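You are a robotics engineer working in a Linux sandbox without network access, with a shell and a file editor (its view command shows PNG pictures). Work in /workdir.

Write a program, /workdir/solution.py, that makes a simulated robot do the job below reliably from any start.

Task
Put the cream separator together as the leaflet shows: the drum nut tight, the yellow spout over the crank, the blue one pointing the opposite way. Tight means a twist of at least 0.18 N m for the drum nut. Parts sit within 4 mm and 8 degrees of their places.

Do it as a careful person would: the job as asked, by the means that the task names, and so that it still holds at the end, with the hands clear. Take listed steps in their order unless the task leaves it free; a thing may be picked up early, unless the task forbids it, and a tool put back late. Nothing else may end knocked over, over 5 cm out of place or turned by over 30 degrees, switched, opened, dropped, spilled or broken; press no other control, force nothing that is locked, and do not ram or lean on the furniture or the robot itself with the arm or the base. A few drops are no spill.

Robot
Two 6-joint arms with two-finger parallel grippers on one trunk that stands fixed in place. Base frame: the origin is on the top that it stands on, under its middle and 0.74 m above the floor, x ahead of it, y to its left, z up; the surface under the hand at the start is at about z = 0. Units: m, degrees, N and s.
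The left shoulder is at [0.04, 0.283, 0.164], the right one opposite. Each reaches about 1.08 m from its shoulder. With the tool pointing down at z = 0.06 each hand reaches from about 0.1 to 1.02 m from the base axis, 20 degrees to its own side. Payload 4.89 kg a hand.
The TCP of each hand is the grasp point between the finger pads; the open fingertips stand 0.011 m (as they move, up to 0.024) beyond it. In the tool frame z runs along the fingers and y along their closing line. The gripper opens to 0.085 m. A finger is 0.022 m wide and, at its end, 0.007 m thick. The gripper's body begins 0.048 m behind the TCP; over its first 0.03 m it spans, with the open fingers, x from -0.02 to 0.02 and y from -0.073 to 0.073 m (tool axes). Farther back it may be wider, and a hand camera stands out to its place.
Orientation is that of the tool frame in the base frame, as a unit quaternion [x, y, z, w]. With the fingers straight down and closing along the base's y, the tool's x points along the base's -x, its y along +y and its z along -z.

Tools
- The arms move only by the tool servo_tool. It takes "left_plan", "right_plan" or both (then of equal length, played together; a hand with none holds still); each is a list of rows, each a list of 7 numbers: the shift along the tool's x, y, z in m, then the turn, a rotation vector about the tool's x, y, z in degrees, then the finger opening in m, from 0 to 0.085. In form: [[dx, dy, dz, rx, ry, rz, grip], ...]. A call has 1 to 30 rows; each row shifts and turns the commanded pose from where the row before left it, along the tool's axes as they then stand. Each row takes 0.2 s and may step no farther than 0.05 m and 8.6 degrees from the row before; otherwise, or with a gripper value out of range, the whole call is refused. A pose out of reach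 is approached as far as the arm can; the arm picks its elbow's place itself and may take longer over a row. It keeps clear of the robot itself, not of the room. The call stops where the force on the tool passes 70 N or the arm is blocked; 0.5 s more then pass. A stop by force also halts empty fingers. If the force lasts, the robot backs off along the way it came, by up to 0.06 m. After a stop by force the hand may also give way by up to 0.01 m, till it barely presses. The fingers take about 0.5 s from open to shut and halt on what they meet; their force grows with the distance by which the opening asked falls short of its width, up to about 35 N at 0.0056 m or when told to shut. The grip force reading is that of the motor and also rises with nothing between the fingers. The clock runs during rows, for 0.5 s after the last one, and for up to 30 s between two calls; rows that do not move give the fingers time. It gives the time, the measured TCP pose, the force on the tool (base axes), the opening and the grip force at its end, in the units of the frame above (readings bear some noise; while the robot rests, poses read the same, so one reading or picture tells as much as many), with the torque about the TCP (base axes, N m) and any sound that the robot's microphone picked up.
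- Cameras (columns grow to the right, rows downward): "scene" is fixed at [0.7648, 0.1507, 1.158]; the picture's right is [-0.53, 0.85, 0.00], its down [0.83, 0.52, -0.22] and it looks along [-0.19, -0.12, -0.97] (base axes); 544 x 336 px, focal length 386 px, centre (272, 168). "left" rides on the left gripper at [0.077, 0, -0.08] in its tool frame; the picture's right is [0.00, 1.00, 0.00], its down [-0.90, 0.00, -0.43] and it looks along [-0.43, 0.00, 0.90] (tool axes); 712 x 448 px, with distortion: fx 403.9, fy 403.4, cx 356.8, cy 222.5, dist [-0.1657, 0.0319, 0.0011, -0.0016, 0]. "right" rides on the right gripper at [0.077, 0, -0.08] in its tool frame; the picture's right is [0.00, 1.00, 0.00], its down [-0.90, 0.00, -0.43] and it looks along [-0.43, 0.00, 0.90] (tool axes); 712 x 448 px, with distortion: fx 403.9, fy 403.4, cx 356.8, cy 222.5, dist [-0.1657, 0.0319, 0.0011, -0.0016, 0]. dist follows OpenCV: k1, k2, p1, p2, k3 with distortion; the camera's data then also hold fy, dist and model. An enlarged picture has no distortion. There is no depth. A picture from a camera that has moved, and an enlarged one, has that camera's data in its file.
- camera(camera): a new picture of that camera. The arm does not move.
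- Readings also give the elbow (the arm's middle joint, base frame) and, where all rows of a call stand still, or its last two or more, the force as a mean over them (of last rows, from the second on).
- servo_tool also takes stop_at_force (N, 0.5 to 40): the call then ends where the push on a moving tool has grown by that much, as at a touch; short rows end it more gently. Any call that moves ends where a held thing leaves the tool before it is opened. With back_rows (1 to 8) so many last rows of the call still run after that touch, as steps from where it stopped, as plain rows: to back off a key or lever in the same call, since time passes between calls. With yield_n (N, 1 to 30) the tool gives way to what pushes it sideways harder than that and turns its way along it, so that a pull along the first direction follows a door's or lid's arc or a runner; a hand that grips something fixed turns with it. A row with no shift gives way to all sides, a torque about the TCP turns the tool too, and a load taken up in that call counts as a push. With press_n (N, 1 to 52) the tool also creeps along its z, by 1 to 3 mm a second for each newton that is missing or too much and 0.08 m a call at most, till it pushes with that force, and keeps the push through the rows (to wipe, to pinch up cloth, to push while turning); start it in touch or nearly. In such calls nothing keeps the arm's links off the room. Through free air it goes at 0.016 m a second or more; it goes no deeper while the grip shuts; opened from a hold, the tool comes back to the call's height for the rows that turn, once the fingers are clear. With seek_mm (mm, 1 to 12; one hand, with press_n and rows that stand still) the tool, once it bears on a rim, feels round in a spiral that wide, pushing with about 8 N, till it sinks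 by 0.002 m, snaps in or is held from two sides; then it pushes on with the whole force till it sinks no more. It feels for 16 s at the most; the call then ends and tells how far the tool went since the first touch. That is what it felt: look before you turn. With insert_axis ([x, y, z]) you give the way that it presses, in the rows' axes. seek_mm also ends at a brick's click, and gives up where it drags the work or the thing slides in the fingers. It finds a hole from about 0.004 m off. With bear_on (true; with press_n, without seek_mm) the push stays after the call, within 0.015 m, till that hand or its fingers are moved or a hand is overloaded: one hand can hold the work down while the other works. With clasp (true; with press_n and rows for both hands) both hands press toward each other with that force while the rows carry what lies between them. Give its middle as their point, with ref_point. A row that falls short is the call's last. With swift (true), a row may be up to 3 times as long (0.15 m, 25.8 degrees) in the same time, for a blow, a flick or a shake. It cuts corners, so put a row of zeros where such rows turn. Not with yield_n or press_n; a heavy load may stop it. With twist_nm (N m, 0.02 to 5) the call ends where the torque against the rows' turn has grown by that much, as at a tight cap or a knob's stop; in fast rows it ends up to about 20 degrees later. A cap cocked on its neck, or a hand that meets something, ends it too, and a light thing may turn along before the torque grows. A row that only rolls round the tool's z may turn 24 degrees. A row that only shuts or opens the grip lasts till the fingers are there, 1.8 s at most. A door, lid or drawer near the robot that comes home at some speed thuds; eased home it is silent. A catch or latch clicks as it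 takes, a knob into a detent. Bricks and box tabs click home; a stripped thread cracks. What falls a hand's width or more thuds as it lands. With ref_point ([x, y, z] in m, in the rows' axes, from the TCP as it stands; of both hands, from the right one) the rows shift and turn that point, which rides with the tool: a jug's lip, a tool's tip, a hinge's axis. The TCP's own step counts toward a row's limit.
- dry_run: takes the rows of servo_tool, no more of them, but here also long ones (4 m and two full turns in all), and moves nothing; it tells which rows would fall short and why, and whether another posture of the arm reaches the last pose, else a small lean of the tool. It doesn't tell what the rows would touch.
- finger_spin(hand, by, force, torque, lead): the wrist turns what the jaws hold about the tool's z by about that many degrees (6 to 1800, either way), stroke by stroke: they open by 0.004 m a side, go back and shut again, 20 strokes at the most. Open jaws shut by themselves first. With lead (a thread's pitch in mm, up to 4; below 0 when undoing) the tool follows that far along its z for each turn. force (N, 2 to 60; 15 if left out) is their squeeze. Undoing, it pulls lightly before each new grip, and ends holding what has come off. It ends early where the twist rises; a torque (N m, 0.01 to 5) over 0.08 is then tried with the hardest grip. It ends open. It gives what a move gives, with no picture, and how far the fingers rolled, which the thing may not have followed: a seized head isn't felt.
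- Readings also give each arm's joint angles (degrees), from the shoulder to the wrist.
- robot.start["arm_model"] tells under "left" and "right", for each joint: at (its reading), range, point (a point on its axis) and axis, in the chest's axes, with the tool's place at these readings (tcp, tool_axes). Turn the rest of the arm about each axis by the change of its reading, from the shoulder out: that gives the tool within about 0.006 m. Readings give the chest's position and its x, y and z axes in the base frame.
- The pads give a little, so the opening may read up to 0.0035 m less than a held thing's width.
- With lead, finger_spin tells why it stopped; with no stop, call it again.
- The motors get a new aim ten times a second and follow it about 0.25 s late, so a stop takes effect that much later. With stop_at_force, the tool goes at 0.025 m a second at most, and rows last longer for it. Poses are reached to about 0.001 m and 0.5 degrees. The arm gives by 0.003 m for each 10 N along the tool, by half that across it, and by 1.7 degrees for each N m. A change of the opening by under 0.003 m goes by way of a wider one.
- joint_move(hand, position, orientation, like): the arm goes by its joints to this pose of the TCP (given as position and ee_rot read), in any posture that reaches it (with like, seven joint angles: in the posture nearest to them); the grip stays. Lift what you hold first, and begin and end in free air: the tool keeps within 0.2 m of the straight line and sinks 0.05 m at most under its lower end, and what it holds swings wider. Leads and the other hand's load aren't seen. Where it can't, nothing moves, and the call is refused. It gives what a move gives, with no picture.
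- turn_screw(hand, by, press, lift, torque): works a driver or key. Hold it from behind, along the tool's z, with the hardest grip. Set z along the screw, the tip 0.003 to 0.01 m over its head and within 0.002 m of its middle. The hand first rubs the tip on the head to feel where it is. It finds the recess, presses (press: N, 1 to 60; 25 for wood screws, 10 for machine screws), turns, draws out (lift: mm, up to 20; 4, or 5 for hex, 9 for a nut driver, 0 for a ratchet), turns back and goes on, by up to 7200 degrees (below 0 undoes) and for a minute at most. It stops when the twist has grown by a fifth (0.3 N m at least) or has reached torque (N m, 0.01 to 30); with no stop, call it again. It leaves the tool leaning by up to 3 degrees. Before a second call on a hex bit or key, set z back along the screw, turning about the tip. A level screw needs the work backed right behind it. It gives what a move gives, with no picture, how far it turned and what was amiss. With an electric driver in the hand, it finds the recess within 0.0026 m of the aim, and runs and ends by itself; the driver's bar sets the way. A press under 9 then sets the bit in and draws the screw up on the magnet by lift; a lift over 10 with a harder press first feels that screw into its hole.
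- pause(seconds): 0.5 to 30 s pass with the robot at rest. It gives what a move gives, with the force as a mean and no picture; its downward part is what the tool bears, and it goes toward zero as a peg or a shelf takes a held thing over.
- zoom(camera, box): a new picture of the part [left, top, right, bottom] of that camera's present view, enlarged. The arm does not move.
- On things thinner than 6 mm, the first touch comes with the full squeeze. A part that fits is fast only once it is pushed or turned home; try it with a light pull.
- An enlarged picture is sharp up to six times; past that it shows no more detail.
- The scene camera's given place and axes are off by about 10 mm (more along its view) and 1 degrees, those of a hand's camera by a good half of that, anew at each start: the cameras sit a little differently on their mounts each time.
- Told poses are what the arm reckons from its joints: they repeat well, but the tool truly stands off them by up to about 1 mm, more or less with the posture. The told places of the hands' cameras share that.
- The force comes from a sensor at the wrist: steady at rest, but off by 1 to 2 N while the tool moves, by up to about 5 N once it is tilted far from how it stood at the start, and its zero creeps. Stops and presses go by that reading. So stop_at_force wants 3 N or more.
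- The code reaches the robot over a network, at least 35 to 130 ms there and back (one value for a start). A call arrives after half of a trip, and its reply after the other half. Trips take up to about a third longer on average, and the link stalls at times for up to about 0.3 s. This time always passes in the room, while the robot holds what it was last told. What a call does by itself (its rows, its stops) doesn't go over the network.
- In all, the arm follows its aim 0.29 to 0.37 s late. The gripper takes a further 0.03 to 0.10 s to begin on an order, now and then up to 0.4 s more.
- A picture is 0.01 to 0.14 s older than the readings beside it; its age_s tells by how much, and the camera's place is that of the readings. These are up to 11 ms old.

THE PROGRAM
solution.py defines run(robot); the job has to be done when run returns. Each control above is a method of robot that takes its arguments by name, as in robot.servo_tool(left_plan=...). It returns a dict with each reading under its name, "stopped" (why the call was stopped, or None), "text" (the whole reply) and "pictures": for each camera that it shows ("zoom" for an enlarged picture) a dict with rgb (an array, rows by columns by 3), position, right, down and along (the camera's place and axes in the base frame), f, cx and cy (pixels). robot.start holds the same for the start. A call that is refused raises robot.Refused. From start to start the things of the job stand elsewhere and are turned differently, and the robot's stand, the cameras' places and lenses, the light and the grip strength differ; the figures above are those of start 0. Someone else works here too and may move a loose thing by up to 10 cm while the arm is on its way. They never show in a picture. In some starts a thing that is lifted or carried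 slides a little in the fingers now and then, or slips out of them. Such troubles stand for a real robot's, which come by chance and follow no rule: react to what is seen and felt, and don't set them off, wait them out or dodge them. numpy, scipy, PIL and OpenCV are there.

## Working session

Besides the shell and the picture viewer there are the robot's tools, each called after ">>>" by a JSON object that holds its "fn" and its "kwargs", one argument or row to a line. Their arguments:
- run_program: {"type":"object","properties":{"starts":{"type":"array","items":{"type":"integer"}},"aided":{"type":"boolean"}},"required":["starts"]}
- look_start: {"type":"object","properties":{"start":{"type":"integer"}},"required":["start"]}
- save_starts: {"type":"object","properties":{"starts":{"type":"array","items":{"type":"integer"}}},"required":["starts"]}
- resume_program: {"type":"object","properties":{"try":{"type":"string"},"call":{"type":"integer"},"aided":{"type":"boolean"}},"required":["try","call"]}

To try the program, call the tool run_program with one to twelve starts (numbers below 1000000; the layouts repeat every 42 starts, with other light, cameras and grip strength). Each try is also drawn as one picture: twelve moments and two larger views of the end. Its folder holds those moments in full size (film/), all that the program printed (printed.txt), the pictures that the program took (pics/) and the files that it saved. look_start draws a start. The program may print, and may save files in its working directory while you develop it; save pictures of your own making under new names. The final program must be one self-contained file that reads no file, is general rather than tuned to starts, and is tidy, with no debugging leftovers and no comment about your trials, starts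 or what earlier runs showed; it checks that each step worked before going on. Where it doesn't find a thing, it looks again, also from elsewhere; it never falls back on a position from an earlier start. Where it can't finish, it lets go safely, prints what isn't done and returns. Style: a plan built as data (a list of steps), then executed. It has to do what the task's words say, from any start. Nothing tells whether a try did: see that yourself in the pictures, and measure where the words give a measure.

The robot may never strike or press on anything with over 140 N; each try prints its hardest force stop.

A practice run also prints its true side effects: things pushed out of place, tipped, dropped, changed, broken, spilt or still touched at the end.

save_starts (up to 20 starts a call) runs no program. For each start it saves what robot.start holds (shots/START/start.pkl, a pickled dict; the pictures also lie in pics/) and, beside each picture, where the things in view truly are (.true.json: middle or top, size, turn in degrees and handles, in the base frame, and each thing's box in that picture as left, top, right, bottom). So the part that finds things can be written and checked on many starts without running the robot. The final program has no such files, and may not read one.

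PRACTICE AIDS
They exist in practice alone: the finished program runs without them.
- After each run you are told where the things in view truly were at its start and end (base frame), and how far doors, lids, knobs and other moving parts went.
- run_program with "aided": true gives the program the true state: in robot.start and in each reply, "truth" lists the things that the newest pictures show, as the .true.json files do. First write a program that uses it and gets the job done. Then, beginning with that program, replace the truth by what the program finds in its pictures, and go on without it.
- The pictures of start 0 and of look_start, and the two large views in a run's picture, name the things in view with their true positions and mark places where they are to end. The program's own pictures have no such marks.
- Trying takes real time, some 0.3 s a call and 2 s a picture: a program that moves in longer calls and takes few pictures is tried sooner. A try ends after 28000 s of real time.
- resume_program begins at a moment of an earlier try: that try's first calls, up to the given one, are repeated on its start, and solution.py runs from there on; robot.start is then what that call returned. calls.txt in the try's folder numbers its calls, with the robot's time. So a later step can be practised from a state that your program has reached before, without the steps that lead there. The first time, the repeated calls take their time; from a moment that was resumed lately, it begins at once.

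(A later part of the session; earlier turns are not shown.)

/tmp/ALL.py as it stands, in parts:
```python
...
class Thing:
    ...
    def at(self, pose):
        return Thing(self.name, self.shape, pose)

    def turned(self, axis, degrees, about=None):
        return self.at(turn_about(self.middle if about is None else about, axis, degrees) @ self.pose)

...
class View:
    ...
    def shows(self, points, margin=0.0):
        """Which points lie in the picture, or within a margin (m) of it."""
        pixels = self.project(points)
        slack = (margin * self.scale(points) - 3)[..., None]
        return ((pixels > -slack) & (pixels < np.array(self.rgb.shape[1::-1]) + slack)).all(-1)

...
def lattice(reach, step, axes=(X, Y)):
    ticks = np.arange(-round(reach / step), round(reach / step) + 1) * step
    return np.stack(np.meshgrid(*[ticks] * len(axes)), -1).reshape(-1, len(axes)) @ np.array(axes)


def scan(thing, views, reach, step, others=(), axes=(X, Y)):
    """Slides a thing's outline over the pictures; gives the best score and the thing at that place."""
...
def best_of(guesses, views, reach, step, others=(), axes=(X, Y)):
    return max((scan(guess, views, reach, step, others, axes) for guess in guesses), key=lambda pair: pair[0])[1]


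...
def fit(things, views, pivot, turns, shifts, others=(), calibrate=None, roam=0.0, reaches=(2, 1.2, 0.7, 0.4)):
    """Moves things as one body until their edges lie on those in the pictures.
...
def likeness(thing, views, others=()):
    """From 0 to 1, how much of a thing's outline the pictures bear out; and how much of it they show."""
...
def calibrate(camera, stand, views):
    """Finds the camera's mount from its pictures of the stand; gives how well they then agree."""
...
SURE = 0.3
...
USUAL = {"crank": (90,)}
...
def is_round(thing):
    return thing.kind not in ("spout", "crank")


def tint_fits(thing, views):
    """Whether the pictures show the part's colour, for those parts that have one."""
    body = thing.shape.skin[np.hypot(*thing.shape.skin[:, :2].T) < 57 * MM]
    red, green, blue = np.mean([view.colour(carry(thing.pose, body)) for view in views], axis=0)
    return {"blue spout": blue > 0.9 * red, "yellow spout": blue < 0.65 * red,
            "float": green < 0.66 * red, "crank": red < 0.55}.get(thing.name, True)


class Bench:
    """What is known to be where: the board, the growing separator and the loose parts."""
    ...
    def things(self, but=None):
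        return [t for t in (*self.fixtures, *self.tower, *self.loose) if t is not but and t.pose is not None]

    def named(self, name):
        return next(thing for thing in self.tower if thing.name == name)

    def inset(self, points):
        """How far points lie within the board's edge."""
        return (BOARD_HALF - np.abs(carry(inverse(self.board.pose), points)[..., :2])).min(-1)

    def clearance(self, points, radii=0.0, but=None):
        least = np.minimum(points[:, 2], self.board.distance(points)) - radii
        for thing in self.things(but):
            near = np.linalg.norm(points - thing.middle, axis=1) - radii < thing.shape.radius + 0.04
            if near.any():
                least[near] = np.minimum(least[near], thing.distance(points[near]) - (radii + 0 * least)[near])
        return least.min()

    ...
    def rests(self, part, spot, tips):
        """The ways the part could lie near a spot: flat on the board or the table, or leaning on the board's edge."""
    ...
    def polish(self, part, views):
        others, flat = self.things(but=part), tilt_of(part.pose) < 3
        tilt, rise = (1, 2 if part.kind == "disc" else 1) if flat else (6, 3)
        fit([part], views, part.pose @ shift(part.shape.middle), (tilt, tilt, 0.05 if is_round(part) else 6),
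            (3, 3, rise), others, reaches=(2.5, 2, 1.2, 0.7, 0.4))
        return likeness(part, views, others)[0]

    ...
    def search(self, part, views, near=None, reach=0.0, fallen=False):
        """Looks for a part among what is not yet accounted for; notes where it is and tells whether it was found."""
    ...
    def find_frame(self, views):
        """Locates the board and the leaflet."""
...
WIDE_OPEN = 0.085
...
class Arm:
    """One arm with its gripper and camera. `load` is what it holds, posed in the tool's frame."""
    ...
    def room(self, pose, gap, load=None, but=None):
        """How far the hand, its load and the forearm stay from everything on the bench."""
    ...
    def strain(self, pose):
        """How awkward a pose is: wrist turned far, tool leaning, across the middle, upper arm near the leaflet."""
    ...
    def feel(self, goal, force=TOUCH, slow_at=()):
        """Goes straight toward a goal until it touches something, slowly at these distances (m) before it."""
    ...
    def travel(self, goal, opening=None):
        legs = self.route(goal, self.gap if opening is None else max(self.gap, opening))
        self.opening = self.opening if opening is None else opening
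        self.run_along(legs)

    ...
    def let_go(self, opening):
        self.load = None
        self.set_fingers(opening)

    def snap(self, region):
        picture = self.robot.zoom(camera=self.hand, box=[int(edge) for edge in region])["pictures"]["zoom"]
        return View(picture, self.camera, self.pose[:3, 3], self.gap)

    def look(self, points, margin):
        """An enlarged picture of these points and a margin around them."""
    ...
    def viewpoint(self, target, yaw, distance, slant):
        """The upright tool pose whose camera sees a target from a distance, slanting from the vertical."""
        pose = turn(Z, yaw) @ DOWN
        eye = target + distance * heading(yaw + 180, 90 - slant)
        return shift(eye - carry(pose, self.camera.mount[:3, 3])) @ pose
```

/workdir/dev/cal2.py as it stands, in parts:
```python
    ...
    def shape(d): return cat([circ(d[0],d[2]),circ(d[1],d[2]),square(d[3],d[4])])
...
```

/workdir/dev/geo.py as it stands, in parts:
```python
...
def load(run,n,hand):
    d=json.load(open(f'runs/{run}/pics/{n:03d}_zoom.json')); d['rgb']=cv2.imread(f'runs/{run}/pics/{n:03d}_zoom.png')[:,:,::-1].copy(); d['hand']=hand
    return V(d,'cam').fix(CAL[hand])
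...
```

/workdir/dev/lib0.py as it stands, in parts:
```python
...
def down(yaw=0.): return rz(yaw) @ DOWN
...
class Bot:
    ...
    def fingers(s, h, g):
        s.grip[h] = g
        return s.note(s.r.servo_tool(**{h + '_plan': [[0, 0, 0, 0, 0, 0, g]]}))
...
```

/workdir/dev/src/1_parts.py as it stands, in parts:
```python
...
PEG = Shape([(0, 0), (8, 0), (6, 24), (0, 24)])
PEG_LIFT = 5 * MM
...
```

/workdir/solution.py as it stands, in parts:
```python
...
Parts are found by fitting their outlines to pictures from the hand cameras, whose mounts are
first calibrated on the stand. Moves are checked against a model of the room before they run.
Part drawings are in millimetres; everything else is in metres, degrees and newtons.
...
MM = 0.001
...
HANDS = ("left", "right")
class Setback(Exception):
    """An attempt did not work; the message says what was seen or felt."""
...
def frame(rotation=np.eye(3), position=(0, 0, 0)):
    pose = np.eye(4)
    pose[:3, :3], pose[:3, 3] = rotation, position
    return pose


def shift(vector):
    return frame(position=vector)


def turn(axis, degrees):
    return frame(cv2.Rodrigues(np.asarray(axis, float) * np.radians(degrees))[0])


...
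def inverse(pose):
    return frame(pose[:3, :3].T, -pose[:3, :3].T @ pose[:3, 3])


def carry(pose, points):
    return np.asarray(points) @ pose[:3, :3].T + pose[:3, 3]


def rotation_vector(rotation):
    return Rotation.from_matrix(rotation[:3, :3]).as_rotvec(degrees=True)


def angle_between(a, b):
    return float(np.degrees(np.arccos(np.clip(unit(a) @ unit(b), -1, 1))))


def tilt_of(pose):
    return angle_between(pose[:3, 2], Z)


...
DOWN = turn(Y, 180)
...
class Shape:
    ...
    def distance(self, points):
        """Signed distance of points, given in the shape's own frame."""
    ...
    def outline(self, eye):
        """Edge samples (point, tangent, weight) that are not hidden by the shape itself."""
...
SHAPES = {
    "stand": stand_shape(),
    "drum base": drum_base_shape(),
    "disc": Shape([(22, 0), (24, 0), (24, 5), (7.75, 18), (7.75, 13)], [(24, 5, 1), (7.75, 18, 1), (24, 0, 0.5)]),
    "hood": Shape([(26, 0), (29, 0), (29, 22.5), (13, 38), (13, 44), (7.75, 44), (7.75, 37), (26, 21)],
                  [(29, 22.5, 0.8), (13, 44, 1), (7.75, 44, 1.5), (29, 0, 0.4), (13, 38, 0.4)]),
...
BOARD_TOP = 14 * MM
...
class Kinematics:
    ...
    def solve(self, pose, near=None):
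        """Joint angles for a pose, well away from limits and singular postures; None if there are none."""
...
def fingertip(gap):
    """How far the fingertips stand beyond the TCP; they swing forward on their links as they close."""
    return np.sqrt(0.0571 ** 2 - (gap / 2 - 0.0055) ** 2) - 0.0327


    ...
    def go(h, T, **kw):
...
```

```bash
cd /workdir; cat > dev/src/5_grips.py <<'E'
# ---------------------------------------------------------------- choosing a hand and a grip

HOVER = 0.06


@dataclass(frozen=True)
class Hold:
    """Where the pads meet a part (mm), how wide it is there and how far the fingertips reach past that point."""
    point: tuple
    width: float
    bite: float
    play: float = 8
    bearings: tuple = (0,)
    penalty: float = 0.0

    @property
    def opening(self):
        return (self.width + 2 * self.play) * MM

    def grip(self, bearing, lean, shallower):
        """The tool's pose in the part's frame."""
        reach = (self.bite - shallower) * MM - fingertip(self.width * MM)
        return shift(np.array(self.point) * MM) @ turn(Z, bearing) @ turn(Y, lean) @ DOWN @ shift(reach * Z)


HOLDS = {
    "drum base": [Hold((0, 0, 54), 14, 14, play=11)],
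    "disc": [Hold((0, 0, 2.5), 48, 3.5)],
    "hood": [Hold((0, 0, 14), 58, 7)],
    "nut": [Hold((0, 0, 7), 27.6, 5)],
    "spout": [Hold((70, 0, 25.5), 22, 7), Hold((70, 0, 25.5), 22, 7, bearings=(180,), penalty=1.5)],
    "chamber": [Hold((0, 0, 33), 46.8, 5.5, play=6), Hold((0, 54, 47), 4.8, 9, penalty=1.0)],
    "float": [Hold((0, 0, 21), 14, 6.5)],
    "bowl": [Hold((0, 67.8, 53), 6, 9, play=9)],
    "crank": [Hold((38, 0, 44.5), 18, 7, play=7, bearings=(90, -90))],
}


@dataclass
class Move:
    """A way to take a part: the tool's pose in its frame, and the part's pose where it is set down."""
    cost: float
    arm: Arm
    hold: Hold
    grip: np.ndarray
    goal: np.ndarray


def easiest(arm, hold, part, options):
    """Of (penalty, tool pose, tag) options, the total cost and tag of the best one that leaves the hand room."""
    best = np.inf, None
    for cost, pose, tag in sorted(((penalty + arm.strain(pose), pose, tag) for penalty, pose, tag in options),
                                  key=lambda option: option[0]):
        if cost >= best[0]:
            break
        states = [(0, hold.width * MM), (0, hold.opening), (HOVER / 2, hold.opening), (HOVER, hold.opening)]
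        if all(arm.room(pose @ shift(-back * Z), gap, but=part) > 0.5 * MM for back, gap in states):
            cramped = 1 - min(arm.room(shift(0.012 * Z) @ pose, hold.opening, but=part) / 0.012, 1)
            best = min(best, (cost + cramped, tag), key=lambda pair: pair[0])
    return best


def choose(arms, part, goals, most_lean=180, failed=()):
    """The best move that takes a part to one of the (penalty, pose) goals; None if there is none."""
    candidates = []
    for arm, hold, lean, shallower in product(arms, HOLDS[part.kind], range(-170, 181, 10), (0, 2, 4, 6)):
        if abs(lean) <= most_lean and shallower < hold.bite:
            for grip in (hold.grip(bearing, lean, shallower) for bearing in hold.bearings):
                penalty = hold.penalty + 0.4 * abs(np.sin(np.radians(2 * lean))) + shallower / hold.bite
                penalty += sum(0.7 for move in failed if move.arm is arm and move.hold is hold
                               and angle_between(move.grip[:3, 2], grip[:3, 2]) < 15)
                candidates.append((penalty, arm, hold, grip))
    spins = [turn(Z, yaw) for yaw in range(0, 360, 10)] if is_round(part) else [np.eye(4)]
    best = Move(np.inf, None, None, None, None)
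    for penalty, arm, hold, grip in sorted(candidates, key=lambda candidate: candidate[0]):
        if penalty >= best.cost:
            break
        picks = [(0.0, part.pose @ spin @ grip, spin) for spin in spins]
        picks = [pick for pick in picks if angle_between(pick[1][:3, 2], -Z) < 56]
        if not picks or part.shape.distance(carry(grip, arm.outline(hold.width * MM + 4 * MM, None))).min() < 0:
            continue
        taking, spin = easiest(arm, hold, part, picks)
        if penalty + taking < best.cost:
            setting, goal = easiest(arm, hold, part, [(extra, goal @ grip, goal) for extra, goal in goals])
            if penalty + taking + setting < best.cost:
                best = Move(penalty + taking + setting, arm, hold, spin @ grip, goal @ inverse(spin))
    return best if best.arm else None
E
cat > dev/src/6_job.py <<'E'
# ---------------------------------------------------------------- the plan

@dataclass(frozen=True)
class Step:
    """One part to fit. It goes in along its own axis; distances are in mm before its seat."""
    part: str
    kind: str
    on: str
    seat: tuple                 # in the frame of the part that carries it
    start: float                # from here it is aimed and goes in straight
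    entry: float                # here it can first touch
    release: float = 0          # here it is let go, if the fingers can't follow it all the way
    attitude: tuple = (0, 0)    # its turns about the stand's y and then its own z
    turns: tuple = tuple(range(0, 360, 10))
    most_lean: float = 50
    joint: str = "plain"


PLAN = [
    Step("drum base", "drum base", "stand", (0, 0, 101), 45, 12.5, most_lean=0, joint="square"),
    *[Step(f"disc {n + 1}", "disc", "drum base", (0, 0, 24.5 + 5 * n), 95 - 5 * n, 43.5 - 5 * n, release=2.5)
      for n in range(4)],
    Step("hood", "hood", "drum base", (0, 0, 24.5), 95, 20),
    Step("nut", "nut", "drum base", (0, 0, 68.5), 40, 12.5, release=12, most_lean=0, joint="thread"),
    Step("blue spout", "spout", "stand", (0, 0, 101.2), 95, 5, attitude=(0, 180), turns=(0,)),
    Step("yellow spout", "spout", "blue spout", (0, 0, 33), 65, 5, turns=(0,)),
    Step("chamber", "chamber", "yellow spout", (0, 0, 33), 45, 5),
    Step("float", "float", "chamber", (0, 0, 25.5), 50, 14, release=2.5),
    Step("bowl", "bowl", "chamber", (0, 0, 51), 35, 5),
    Step("crank", "crank", "shaft", (53, 0, 58.2), 40, 17.5, attitude=(90, 180), turns=(0, 90, -90), most_lean=180),
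]
SEARCH_ORDER = ("bowl", "spout", "chamber", "hood", "drum base", "disc", "float", "crank", "nut")
SURVEY_BOXES = ([0, 0, 440, 277], [272, 0, 712, 277])
THREAD_PITCH = 2.0
NUT_TORQUE = 0.28


# ---------------------------------------------------------------- doing it

class Job:
    def __init__(self, robot):
        self.bench, readings = Bench(), dict(robot.start)
        self.arms = [Arm(robot, hand, readings, self.bench) for hand in HANDS]
        self.parts = {step.part: Thing(step.part, SHAPES[step.kind]) for step in PLAN}
        self.bench.loose = list(self.parts.values())
        self.stand = Thing("stand", SHAPES["stand"])
        self.arm = None

    def park(self, arm):
        place = shift([0.45, 0.52 * arm.side, 0.40]) @ DOWN
        if np.linalg.norm((arm.pose - place)[:3, 3]) > 0.02:
            arm.travel(place)

    def use(self, arm):
        """Gives the bench to one arm."""
        self.arm = self.arms[1 - self.arms.index(arm)]
        self.park(self.arm)
        self.arm = arm
        return arm

    # ------------------------------------------------------------ looking round

    def overview(self, arm, aside=0.0):
        views = []
        for ahead in (0.40, 0.62):
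            self.use(arm).travel(shift([ahead, (0.25 + aside) * arm.side, 0.39]) @ DOWN, WIDE_OPEN)
            views += [arm.snap(region) for region in SURVEY_BOXES]
        return views

    def find_stand(self, arm):
        """Finds the stand with one hand's camera and calibrates that camera on it; gives the pictures."""
        for aside in (0.0, -0.08, 0.06):
            views = self.overview(arm, aside)
            guesses = [self.stand.at(shift([x, y, BOARD_TOP])) for x in (0.42, 0.54, 0.66) for y in (-0.12, 0, 0.12)]
            self.stand.pose = best_of(guesses, views, 0.06, 4 * MM).pose
            self.bench.tower = [self.stand]
            for yaw, slant in ((-80, 38), (0, 22), (80, 32)):
                arm.travel(arm.viewpoint(carry(self.stand.pose, 0.1 * Z), yaw * arm.side, 0.235, slant))
                views.append(arm.look(self.stand.skin, 0.025))
            score = calibrate(arm.camera, self.stand, [view for view in views if view.shows(self.stand.middle)])
            note("calibrated", arm.hand, round(score, 2), self.stand)  #DEV
            if score > 0.45:
                return views
        raise Setback("the stand is nowhere to be seen")

    def orient_stand(self, views):
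        """The square spindle gives the stand's turn up to a quarter, the crank shaft tells which quarter."""
        def evidence(kind, yaw):
            ratio, shown = likeness(Thing(kind, SHAPES[kind], self.stand.pose @ turn(Z, yaw)), views, [self.stand])
            return (ratio - 0.15) * shown

        square_yaw = max(range(0, 90, 3), key=lambda yaw: evidence("spindle", yaw))
        yaws = [square_yaw + quarter + more for quarter in range(0, 360, 90) for more in range(-4, 5)]
        self.stand.pose = self.stand.pose @ turn(Z, max(yaws, key=lambda yaw: evidence("shaft", yaw)))
        self.bench.tower += [Thing(kind, SHAPES[kind], self.stand.pose) for kind in ("spindle", "shaft")]
        fit(self.bench.tower, views, self.stand.pose, (0.05, 0.05, 2), (0.5, 0.5, 0.2), reaches=(1, 0.7, 0.4))

    def survey(self):
        right, left = (self.find_stand(arm) for arm in self.arms[::-1])
        self.orient_stand([view for view in right + left if view.shows(self.stand.middle)])
        views = right[:4] + left[:4]
        self.bench.find_frame(views)
        note("stand", self.stand, "board", self.bench.board, "leaflet", self.bench.leaflet)  #DEV
        for part in sorted(self.parts.values(), key=lambda part: SEARCH_ORDER.index(part.kind)):
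            if self.bench.search(part, views) and part.kind == "disc" and part.pose[2, 3] > BOARD_TOP + PEG_LIFT / 2:
                self.bench.fixtures.append(Thing("peg", PEG, shift([*part.pose[:2, 3], BOARD_TOP])))
            note("found", part, round(self.bench.score, 2))  #DEV

    def look_for(self, part, near=None):
        """Looks for a part from one place after another: close to where it was, then over the whole table."""
        def found(views, **where):
            return any(self.bench.search(part, views, fallen=fallen, **where) for fallen in (False, True))

        if near is not None:
            spot, views = np.array([*near[:2], 0.03]), []
            arm = self.arm if self.arm.side * spot[1] > -0.1 else self.arms[int(spot[1] < 0)]
            for yaw in (0, 70 * arm.side, -70 * arm.side):
                pose = arm.viewpoint(spot, yaw, 0.34, 15)
                pose[2, 3] = max(pose[2, 3], max(thing.skin[:, 2].max() for thing in self.bench.tower) + 0.05)
                if arm.room(pose, WIDE_OPEN) > 0.02:
                    self.use(arm).travel(pose, WIDE_OPEN)
                    views.append(arm.look(spot[None], 0.14))
                    if len(views) > 1 and found(views, near=spot, reach=0.13):
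                        return
        for aside in (0.0, 0.1, -0.12):
            if found([view for arm in self.arms for view in self.overview(arm, aside)]):
                return
        raise Setback(f"the {part.name} is nowhere to be seen")

    def still_there(self, part, views):
        """Refits a loose part, if the last of the pictures shows it about where it was."""
        others = self.bench.things(but=part)
        guess = scan(part, views[-1:], 6 * MM, 1 * MM, others)[1]
        loose_before = self.bench.loose
        self.bench.loose = [thing for thing in loose_before if thing is not part]
        self.bench.polish(guess, views)
        self.bench.loose = loose_before
        score = likeness(guess, views[-1:], others)[0]
        note("glance", part.name, round(score, 2), delta(part.pose, guess.pose))  #DEV
        if score > SURE:
            part.pose = guess.pose
        return score > SURE

    # ------------------------------------------------------------ taking a part

    def seat(self, step):
        """The pose of a step's part in its seat, upright with the stand and centred where it enters."""
        rotation = (self.stand.pose @ turn(Y, step.attitude[0]) @ turn(Z, step.attitude[1]))[:3, :3]
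        carrier = self.bench.named(step.on).pose
        out = rotation[:, 2] * step.entry * MM
        return frame(rotation, carry(carrier, np.array(step.seat) * MM + self.stand.pose[:3, :3].T @ out) - out)

    def seats(self, step):
        seat = self.seat(step) @ shift(step.release * MM * Z)
        return [(0.0 if len(step.turns) > 4 or not yaw else 4.0, seat @ turn(Z, yaw)) for yaw in step.turns]

    def free_places(self, part, near):
        """Poses in which a part could be put down on an empty stretch of the board."""
        bench, tips, places = self.bench, USUAL.get(part.kind, (0,)), []
        spots = carry(bench.board.pose, lattice(0.4, 0.04))
        handy = (near + [0.5, 0.2 * np.sign(near[1]), 0]) / 2
        for spot in sorted(spots, key=lambda spot: np.linalg.norm((spot - handy)[:2])):
            if bench.inset(spot) > min(part.shape.radius, 0.06) + 0.01 and len(places) < 60:
                for tip, yaw in product(tips, range(0, 360, 30)):
                    lying = bench.lying(part, turn(Z, yaw) @ turn(X, tip), spot, BOARD_TOP + 2 * MM)
                    if bench.clearance(lying.skin + 0.022 * Z, but=part) > 0.022:
                        places.append((2 * np.linalg.norm((spot - handy)[:2]), lying.pose))
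        return places

    def take(self, part, move):
        """Goes to a part and grips it; tells whether it was still there to be gripped."""
        arm = self.use(move.arm)
        arm.travel(part.pose @ move.grip @ shift(-HOVER * Z), move.hold.opening)
        views = [arm.look(part.skin, 0.015)]
        if not self.still_there(part, views):
            return False
        arm.move(part.pose @ move.grip @ shift(-(HOVER - 0.015) * Z))
        if arm.feel(part.pose @ move.grip, slow_at=(0,)):
            raise Setback(f"the fingers met something on their way to the {part.name}")
        views.append(arm.look(part.skin, 0.01))
        if not self.still_there(part, views):
            self.withdraw()
            return False
        if np.linalg.norm((part.pose @ move.grip - arm.pose)[:3, 3]) > 0.7 * MM:
            arm.feel(part.pose @ move.grip, slow_at=(0,))
        arm.grip(part, move.hold.width * MM)
        note("gripped", part.name, round(arm.gap * 1000, 1))  #DEV
        part.pose = None
        arm.move(shift(0.04 * Z) @ arm.pose, pace=0.015)
        return True

    def withdraw(self):
        self.arm.move(self.arm.pose @ shift(-HOVER * Z), pace=0.02)

    # ------------------------------------------------------------ fitting a part

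    def refit_load(self, view):
        """Finds how the load now sits in the fingers."""
        arm, tower = self.arm, self.bench.things()
        expected, trials = arm.load.at(arm.pose @ arm.load.pose), []
        across, pads = arm.pose[:3, 1], carry(arm.pose, 0.012 * Z)
        for slide, angles in ((2, [0]), (10, range(-30, 31, 3))):
            guess = best_of([expected.turned(across, angle, pads) for angle in angles], [view], slide * MM, 1 * MM,
                            tower, axes=(arm.pose[:3, 0], arm.pose[:3, 2]))
            fit([guess], [view], arm.pose @ shift(0.012 * Z), (1.5, 4, 1.5), (1.5, 1.5, 1), tower, reaches=(2, 1.5, 1, 0.6, 0.4))
            trials.append((likeness(guess, [view], tower)[0], guess))
            if trials[-1][0] > 0.5:
                break
        score, held = max(trials, key=lambda trial: trial[0])
        note("load", held.name, [round(t[0], 2) for t in trials], delta(arm.load.pose, inverse(arm.pose) @ held.pose, tool=True))  #DEV
        if score < SURE:
            raise Setback(f"the {held.name} doesn't show as it should in the fingers")
        arm.load.pose = inverse(arm.pose) @ held.pose
        return held

    def refit_tower(self, view, step, part):
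        """Lines the separator up with a picture: all of it, then the part that carries this step's."""
        tower, carrier = self.bench.tower, self.bench.named(step.on)
        before = carrier.pose  #DEV
        fit(tower, [view], self.stand.pose, (0.05, 0.05, 0.5), (1.5, 1.5, 0.4), [part], reaches=(2.5, 1.5, 0.8, 0.4))
        if carrier is not self.stand:
            fit([carrier], [view], carrier.pose, (0.4, 0.4, 0.1), (0.4, 0.4, 0.2), [*tower, part], reaches=(1, 0.6, 0.4))
        note("tower", step.on, np.round(likeness(carrier, [view], [*tower, part]), 2), delta(before, carrier.pose))  #DEV

    def surroundings(self, step):
        """Points of the carrier that are worth having in a picture."""
        skin, seat = self.bench.named(step.on).skin, self.seat(step)
        return skin[carry(inverse(seat), skin)[:, 2] > -0.02]

    def aim(self, step, spin):
        """Looks at the load and its seat; gives the tool's pose for the load to sit in it."""
        arm = self.arm
        for _ in range(3):
            held = arm.load.at(arm.pose @ arm.load.pose)
            view = arm.look(np.vstack([held.skin, self.surroundings(step)]), 0.008)
            self.refit_tower(view, step, self.refit_load(view))
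            start = self.seat(step) @ spin @ shift(step.start * MM * Z) @ inverse(arm.load.pose)
            change = inverse(arm.pose) @ start
            arm.move(start)
            if np.linalg.norm(change[:3, 3]) < 5 * MM and np.linalg.norm(rotation_vector(change)) < 5:
                break
        return self.seat(step) @ spin

    def push_in(self, step, seat):
        """Feels the load into a seat; gives by how much it stays short of where it is to be let go."""
        arm = self.arm
        goal = step.release if step.release and step.joint != "thread" else step.release - 2.5
        stopped = arm.feel(seat @ shift(goal * MM * Z) @ inverse(arm.load.pose), slow_at=(0, (step.entry - goal) * MM))
        short = (inverse(seat) @ arm.pose @ arm.load.pose)[2, 3] - step.release * MM
        note("push", step.part, bool(stopped), "short %.1f" % (short * 1000), arm.readings[f"{arm.hand}_contact_force"])  #DEV
        return short

    def insert(self, step, spin):
        arm = self.arm
        tool_at = lambda seat, out: seat @ shift(out * MM * Z) @ inverse(arm.load.pose)
        arm.travel(tool_at(self.seat(step) @ spin, 95 if step.kind == "crank" else step.start))
        if step.kind == "crank":
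            arm.move(tool_at(self.seat(step) @ spin, step.start))
        for _ in range(3):
            seat = self.aim(step, spin)
            for yaw in range(-45, 50, 9) if step.joint == "square" else [0]:
                if step.joint == "square":
                    arm.move(tool_at(seat @ turn(Z, yaw), step.entry + 3))
                if self.push_in(step, seat @ turn(Z, yaw)) < 2.2 * MM:
                    return
                if step.joint == "square":
                    arm.move(tool_at(seat @ turn(Z, yaw), step.entry + 3))
            arm.move(tool_at(seat, step.start), pace=0.012)
        raise Setback(f"the {step.part} won't go into its seat")

    def tighten(self):
        arm = self.arm
        for _ in range(5):
            arm.call("finger_spin", hand=arm.hand, by=1800, force=25, torque=NUT_TORQUE, lead=THREAD_PITCH)
            note("spin", arm.readings["stopped"], [l for l in arm.readings["text"].split("\n") if not l.startswith(("left", "right", "chest"))], arm.pose[:3, 3])  #DEV
            if arm.readings["stopped"]:
                return
        raise Setback("the nut turns without getting tight")

    def seated(self, step, part):
        """Looks whether a part that was let go sits in its seat, and notes where it is."""
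        seat = self.seat(step)
        part.pose = seat if len(step.turns) > 4 else frame(part.pose[:3, :3], seat[:3, 3])
        view = self.arm.look(np.vstack([part.skin, self.surroundings(step)]), 0.008)
        self.refit_tower(view, step, part)
        seat = self.seat(step)
        fit([part], [view], part.pose, (1.5, 1.5, 0.05 if is_round(part) else 3), (1.5, 1.5, 1.5), self.bench.tower,
            reaches=(2.5, 1.5, 1, 0.6, 0.4))
        score, off = likeness(part, [view], self.bench.tower)[0], inverse(seat) @ part.pose
        askew = tilt_of(off) if is_round(part) else min(np.linalg.norm(rotation_vector(turn(Z, -yaw) @ off)) for yaw in step.turns)
        note("seated", part.name, round(score, 2), delta(np.eye(4), off))  #DEV
        return score > SURE and np.linalg.norm(off[:3, 3]) < 3 * MM and askew < 5

    def put_down(self, part, goal, opening):
        arm = self.arm
        arm.travel(shift(0.03 * Z) @ goal @ inverse(arm.load.pose))
        arm.feel(shift(-4 * MM * Z) @ goal @ inverse(arm.load.pose), slow_at=(0, 5 * MM))
        self.release(part, opening)

    def release(self, part, opening):
        part.pose = self.arm.pose @ self.arm.load.pose
        self.arm.let_go(opening)
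        self.withdraw()

    def attempt(self, step, part, failed):
        """One go at a step; tells whether it is done."""
        move = choose(self.arms, part, self.seats(step), step.most_lean, failed)
        direct = move is not None
        move = move or choose(self.arms, part, self.free_places(part, part.middle), failed=failed)
        if not move:
            raise Setback(f"no hand can get hold of the {part.name}")
        note("move", part.name, direct, move.arm.hand, round(move.cost, 2), "lean %.0f" % angle_between(move.grip[:3, 2], -Z))  #DEV
        if not self.take(part, move):
            self.look_for(part, part.middle)
            return False
        if not direct:
            self.put_down(part, move.goal, move.hold.opening)
            return False
        failed.append(move)
        self.insert(step, frame((inverse(self.seat(step)) @ move.goal)[:3, :3]))
        if step.joint == "thread":
            self.tighten()
        self.release(part, move.hold.opening)
        if not self.seated(step, part):
            raise Setback(f"the {part.name} doesn't sit as it should")
        return True

    def do(self, step):
        part, failed = self.parts[step.part], []
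        if part.pose is None:
            self.look_for(part)
        for _ in range(5):
            if self.attempt(step, part, failed):
                self.bench.loose.remove(part)
                self.bench.tower.append(part)
                return
        raise Setback(f"the {part.name} could not be fitted")


def run(robot):
    job, to_do = Job(robot), list(PLAN)
    job, to_do = dev_start(robot, job, to_do)  #DEV
    try:
        if not job.bench.tower:  #DEV
            job.survey()  #DEV
        while to_do:
            dev_checkpoint(robot, job, to_do)  #DEV
            job.do(to_do[0])
            to_do.pop(0)
    except Setback as setback:
        print(f"Not done: {', '.join(step.part for step in to_do)} ({setback}).")
    for arm in job.arms:
        job.park(arm)
E
cat > dev/rec.py <<'E'


# ================= dev recorder (not part of the final program)
import pickle as _pickle, time as _time, traceback as _tb, os as _os
np.set_printoptions(precision=2, suppress=True, linewidth=220)
_R = [None]
def desc(T): return 'None' if T is None else '%s t%.1f y%.1f' % ((T[:3, 3] * 1000).round(1), tilt_of(T), np.degrees(np.arctan2(T[1, 0], T[0, 0])))
def delta(A, B, tool=False):
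    return 'd%s r%s' % (((B - A)[:3, 3] * 1000).round(1), rotation_vector(B @ inverse(A)).round(1))
def note(*a):
    r = _R[0]
    line = '%3d %3.0fs ' % (len(r.log) - 1, r.now) + ' '.join((x.name + ' ' + desc(x.pose)) if isinstance(x, Thing) else str(x) for x in a)
    r.notes.append(line); open('notes.txt', 'a').write(line + '\n')
class Recorder:
    def __init__(s, robot):
        s._r = robot; s.start = robot.start; s.Refused = robot.Refused; s.log = [('start', {}, s._slim(robot.start))]; s.t0 = _time.time(); s.inside = 0.; s.now = 0; s.notes = []; s.states = {}; s.job = None
    def _slim(s, r):
        r = dict(r); r['pictures'] = {k: {**{a: b for a, b in v.items() if a != 'rgb'}, 'png': cv2.imencode('.jpg', v['rgb'], [1, 97, cv2.IMWRITE_JPEG_SAMPLING_FACTOR, cv2.IMWRITE_JPEG_SAMPLING_FACTOR_444])[1]} for k, v in r.get('pictures', {}).items()}
        return r
    def __getattr__(s, name):
        def call(**kw):
            t = _time.time(); r = getattr(s._r, name)(**kw); s.inside += _time.time() - t; s.now = r.get('time_s', s.now)
            s.log.append((name, kw, s._slim(r)))
            if s.job and name == 'zoom': s.states[len(s.log) - 1] = _state(s.job)
            return r
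        return call
    def save(s):
        _pickle.dump(s.log, open('log.pkl', 'wb')); _pickle.dump(s.states, open('states.pkl', 'wb')); print('REAL %.0f s, in calls %.0f s' % (_time.time() - s.t0, s.inside))
def _state(job):
    b = job.bench; T = lambda L: [(t.name, t.kind, None if t.pose is None else t.pose.copy()) for t in L]
    return dict(board=b.board.pose.copy(), fixtures=T(b.fixtures), tower=T(b.tower), loose=T(b.loose), arm=job.arm and job.arm.hand,
                arms=[(a.camera.mount.copy(), a.opening, a.load and T([a.load])[0]) for a in job.arms])
def _restore(job, s):
    b = job.bench; b.board.pose = s['board']; b.leaflet.pose = s['fixtures'][0][2]
    b.fixtures = [b.leaflet] + [Thing(n, PEG, p) for n, k, p in s['fixtures'][1:]]
    def get(n, k, p):
        t = job.stand if n == 'stand' else job.parts.get(n) or Thing(n, SHAPES[k]); t.pose = p; return t
    b.tower = [get(*t) for t in s['tower']]; b.loose = [get(*t) for t in s['loose']]
    for a, (m, o, l) in zip(job.arms, s['arms']):
        a.camera.mount = m; a.opening = o; a.load = l and Thing(l[0], SHAPES[l[1]], l[2]); a.least_gap = .003
        if a.hand == s['arm']: job.arm = a
def dev_start(robot, job, to_do):
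    robot.job = job
    if RESUME:
        s = _pickle.load(open(f'/workdir/runs/{RESUME[0]}/states.pkl', 'rb'))[RESUME[1]]
        _restore(job, s); to_do = [t for t in to_do if t.part in s['to_do']]
    if ONLY: to_do = [t for t in to_do if t.part in ONLY]
    return job, to_do
def dev_checkpoint(robot, job, to_do):
    robot.states[to_do[0].part] = dict(_state(job), to_do=[t.part for t in to_do]); note('==== STEP', to_do[0].part)
_run = run
def run(robot):
    rec = _R[0] = Recorder(robot)
    if RESUME:
        s0 = _pickle.load(open(f'/workdir/runs/{RESUME[0]}/log.pkl', 'rb'))
        first = dict(s0[0][2]); first['pictures'] = {k: dict(v, rgb=np.zeros((448, 712, 3))) for k, v in first['pictures'].items()}
        rec.start = {**first, **robot.pause(seconds=.5), 'pictures': first['pictures']}
    try: _run(rec)
    except Exception: print(_tb.format_exc()[-900:])
    finally: rec.save()
E
cat > dev/build.sh <<'E'
#!/bin/bash
# build.sh [final] | build.sh dev "ONLY list" "RESUME tuple"
cd /workdir
python3 - "$@" <<'P'
import sys,glob
src='\n\n\n'.join(open(f).read().strip('\n') for f in sorted(glob.glob('dev/src/*.py')))+'\n'
a=sys.argv[1:]+['','','']
if a[0]=='final':
    src=''.join(l for l in src.splitlines(True) if '#DEV' not in l)
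else:
    src+=open('dev/rec.py').read()+'ONLY = %s\nRESUME = %s\n'%(a[1] or None,a[2] or None)
open('solution.py','w').write(src)
P
E
chmod +x dev/build.sh
cat >> dev/ld.py <<'E'
def note(*a): pass
E
cat > dev/p1.py <<'E'
# offline planner test on the true layouts
exec(open('/workdir/dev/ld.py').read())
import json
names={'drum base':'drum base','cone disc':'disc','drum hood':'hood','skim milk spout':'blue spout','cream spout':'yellow spout','float chamber':'chamber','milk float':'float','separator milk bowl':'bowl','separator crank':'crank','drum nut':'nut'}
class Fake:
    def __init__(s,st): s.start=pickle.load(open(f'/workdir/shots/{st}/start.pkl','rb'))
def truth(st):
    T={}
    for f in glob.glob(f'/workdir/shots/{st}/pics/*.true.json')+glob.glob(f'/workdir/shots/{st+42}/pics/*.true.json'):
        d=json.load(open(f)); d=d if isinstance(d,list) else d['things']
        for t in d: T.setdefault(t['name']+(' %.2f'%t['centre'][1] if t['name']=='cone disc' else ''),t)
    return T
def setup(st):
    job=Job(Fake(st)); T=truth(st); b=job.bench
    P=lambda t,z,y=0: shift([*t['centre'][:2],z])@turn(Z,t['yaw']+y)
    b.board.pose=P(T['separator board'],0,-90)
    lf=T.get('cream separator leaflet') or dict(centre=[b.board.pose[0,3]-.33,0],yaw=90)
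    b.leaflet.pose=P(lf,0,-90)@shift([.0965,0,0])
    job.stand.pose=P(T['separator stand'],.014); b.tower=[job.stand]+[Thing(k,SHAPES[k],job.stand.pose) for k in('spindle','shaft')]
    n=0
    for t in T.values():
        if t['name'] not in names: continue
        nm=names[t['name']]
        if nm=='disc': n+=1; nm='disc %d'%n
        if nm not in job.parts: continue
        p=job.parts[nm]; c=np.array(t['centre']); R=turn(Z,t['yaw'])
        if nm=='crank': R=R@turn(X,90)
        elif t['tilt']>3:
            g=[x for x in b.rests(p,c,(0,)) if tilt_of(x.pose)>3]
            g=min(g,key=lambda x:abs(tilt_of(x.pose)-t['tilt'])+np.linalg.norm(x.middle-c)*300); p.pose=g.pose; continue
        R[:3,3]=c-carry(R,p.shape.middle); p.pose=R
        if p.kind=='disc': b.fixtures.append(Thing('peg',PEG,shift([*c[:2],.014])))
    return job
if __name__=='__main__':
  for st in map(int,sys.argv[1:]):
    job=setup(st); o=''; t0=time.time()
    for step in PLAN:
        p=job.parts[step.part]
        for k in range(2):
            m=choose(job.arms,p,job.seats(step),step.most_lean)
            if m: break
            m2=choose(job.arms,p,job.free_places(p,p.middle))
            if not m2: break
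            o+=' [stage %.1f l%.0f]'%(m2.cost,angle_between(m2.grip[:3,2],-Z)); p.pose=shift([0,0,-.002])@m2.goal
        if m:
            q=m.arm.kinematics.solve(m.goal@m.grip); q0=m.arm.kinematics.solve(p.pose@m.grip)
            if m.cost>.6 or p.kind=='crank': o+=' %s:%s%.1f l%.0f'%(p.name.split()[0],m.arm.hand[0],m.cost,angle_between(m.grip[:3,2],-Z))
            if p.kind=='crank': o+=' up%.0f %s %s'%(m.goal[2,0],q0.round(),q.round())
            p.pose=m.goal@shift([0,0,-step.release*MM])
        else: o+=' %s:NONE'%p.name; p.pose=job.seat(step)
        job.bench.loose.remove(p); job.bench.tower.append(p)
    print(st,'yaw %.0f'%np.degrees(np.arctan2(*job.stand.pose[1::-1,0])),o,'%.0fs'%(time.time()-t0),flush=True)
E
(python3 dev/p1.py 0 1 2 3 4 5 6 7 8 9 > /tmp/a.txt 2>&1 & python3 dev/p1.py 10 11 12 13 14 15 16 17 18 19 > /tmp/b.txt 2>&1; wait); cat /tmp/a.txt /tmp/b.txt
```

```text
0 yaw 89  nut:r3.0 l0 yellow:r1.7 l10 chamber:r0.7 l10 float:r2.2 l0 [stage 3.8 l70] crank:r8.3 l50 up-0 [ -4.  28. 106. 108.  58.  48.] [ 47.  43.  70.  80. 115. -34.] 10s
1 yaw -90  nut:r2.2 l0 blue:r0.6 l0 yellow:r1.5 l20 chamber:r1.5 l10 float:r2.3 l10 [stage 1.3 l80] crank:r9.3 l60 up-0 [14. 44. 71. 86. 83. 12.] [  3.   7. 130. 139.  60.  94.] 8s
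2 yaw 91  nut:r2.5 l0 blue:r0.6 l0 yellow:r0.9 l10 chamber:l0.6 l0 float:r1.6 l10 [stage 0.8 l70] crank:l3.0 l60 up1 [22. 51. 59. 80. 94. -7.] [ 3. 51. 73. 34. 56. 90.] 5s
3 yaw 89  drum:l0.8 l0 disc:l1.9 l0 disc:l2.0 l0 disc:l1.8 l0 disc:l1.6 l0 hood:l1.9 l0 nut:NONE blue:r0.7 l0 yellow:r0.9 l0 bowl:l0.9 l0 [stage 5.3 l70] crank:l9.8 l60 up-0 [ 11.  39.  81.  91.  99. -16.] [  1.  10. 126. 136.  60.  89.] 17s
4 yaw -23  blue:r0.9 l0 [stage 1.7 l80] crank:r9.0 l60 up-0 [19. 51. 58. 79. 95. -9.] [20. 42. 70. 88. 70. 39.] 5s
5 yaw -9  disc:l0.8 l0 disc:l0.6 l0 hood:l0.8 l0 blue:r1.2 l0 crank:l9.8 l60 up-0 [17. 50. 60. 81. 82. 14.] [17. 39. 73. 82. 86.  7.] 9s
6 yaw 90  [stage 0.5 l10] [stage 1.3 l70] crank:r6.5 l50 up-0 [11. 45. 72. 77. 83.  9.] [ 49.  43.  69.  80. 115. -34.] 6s
7 yaw 90  nut:r3.0 l0 blue:r0.7 l0 yellow:r1.6 l20 chamber:r1.2 l10 float:r2.3 l0 [stage 1.1 l70] [stage 4.2 l70] crank:NONE 11s
8 yaw -2  nut:r2.2 l0 blue:r1.9 l10 yellow:r2.3 l10 chamber:l1.9 l10 float:r2.4 l0 crank:r7.1 l70 up1 [17. 43. 73. 97. 84. 16.] [ -1.  41.  94.  45.  19. -90.] 6s
9 yaw 89  [stage 3.7 l10] blue:r0.6 l0 yellow:r1.1 l10 chamber:r0.8 l10 float:r2.4 l10 crank:NONE 9s
10 yaw -5  nut:r0.8 l0 blue:r0.8 l0 float:r1.0 l0 crank:r5.7 l70 up1 [16. 49. 63. 92. 84. 16.] [ -3.  43.  89.  42.  18. -90.] 4s
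11 yaw 92  blue:r0.6 l0 yellow:r0.9 l10 crank:l3.0 l60 up1 [19. 52. 57. 81. 80. 18.] [ 3. 50. 75. 35. 55. 90.] 3s
12 yaw 90  blue:r0.6 l0 yellow:r0.7 l0 [stage 1.8 l80] crank:l6.3 l50 up-0 [ 8. 44. 73. 77. 85.  6.] [  1.  13. 128. 142.  50.  91.] 4s
13 yaw 6  nut:r1.5 l0 blue:r0.9 l0 yellow:r1.2 l0 float:r2.7 l0 crank:r5.0 l80 up1 [ 18.  45.  70. 106.  87.  17.] [ -5.  43.  90.  43.  21. -90.] 8s
14 yaw -106  nut:r0.9 l0 yellow:r1.2 l0 chamber:r1.1 l0 [stage 3.2 l80] crank:r7.2 l50 up-0 [ -4.  24. 132. 177.  55. -57.] [ -3.  11. 135. 157.  51. -73.] 7s
15 yaw 89  blue:r0.6 l0 yellow:r0.8 l0 chamber:r0.6 l10 [stage 1.2 l80] crank:l6.3 l50 up-0 [ 8. 44. 72. 77. 85.  6.] [  0.  12. 128. 140.  50.  89.] 4s
16 yaw 89  nut:r2.2 l0 blue:r0.8 l10 yellow:r2.5 l10 chamber:r1.4 l10 float:r1.1 l10 [stage 4.8 l70] crank:r8.6 l50 up-0 [ -6.  32.  98. 104.  59.  47.] [ 44.  44.  68.  81. 117. -38.] 12s
17 yaw 90  blue:r0.7 l0 yellow:r0.9 l0 [stage 1.5 l80] crank:l6.3 l50 up-0 [ 5. 42. 76. 79. 87.  4.] [ -4.  10. 130. 136.  50.  84.] 5s
18 yaw 90  nut:r2.3 l0 crank:NONE 4s
19 yaw 99  [stage 3.2 l20] nut:r1.0 l0 blue:r0.7 l0 yellow:r2.0 l20 chamber:l0.8 l0 float:r1.0 l10 crank:l2.6 l70 up1 [24. 52. 57. 90. 82. 21.] [ 7. 51. 73. 34. 54. 90.] 10s
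```

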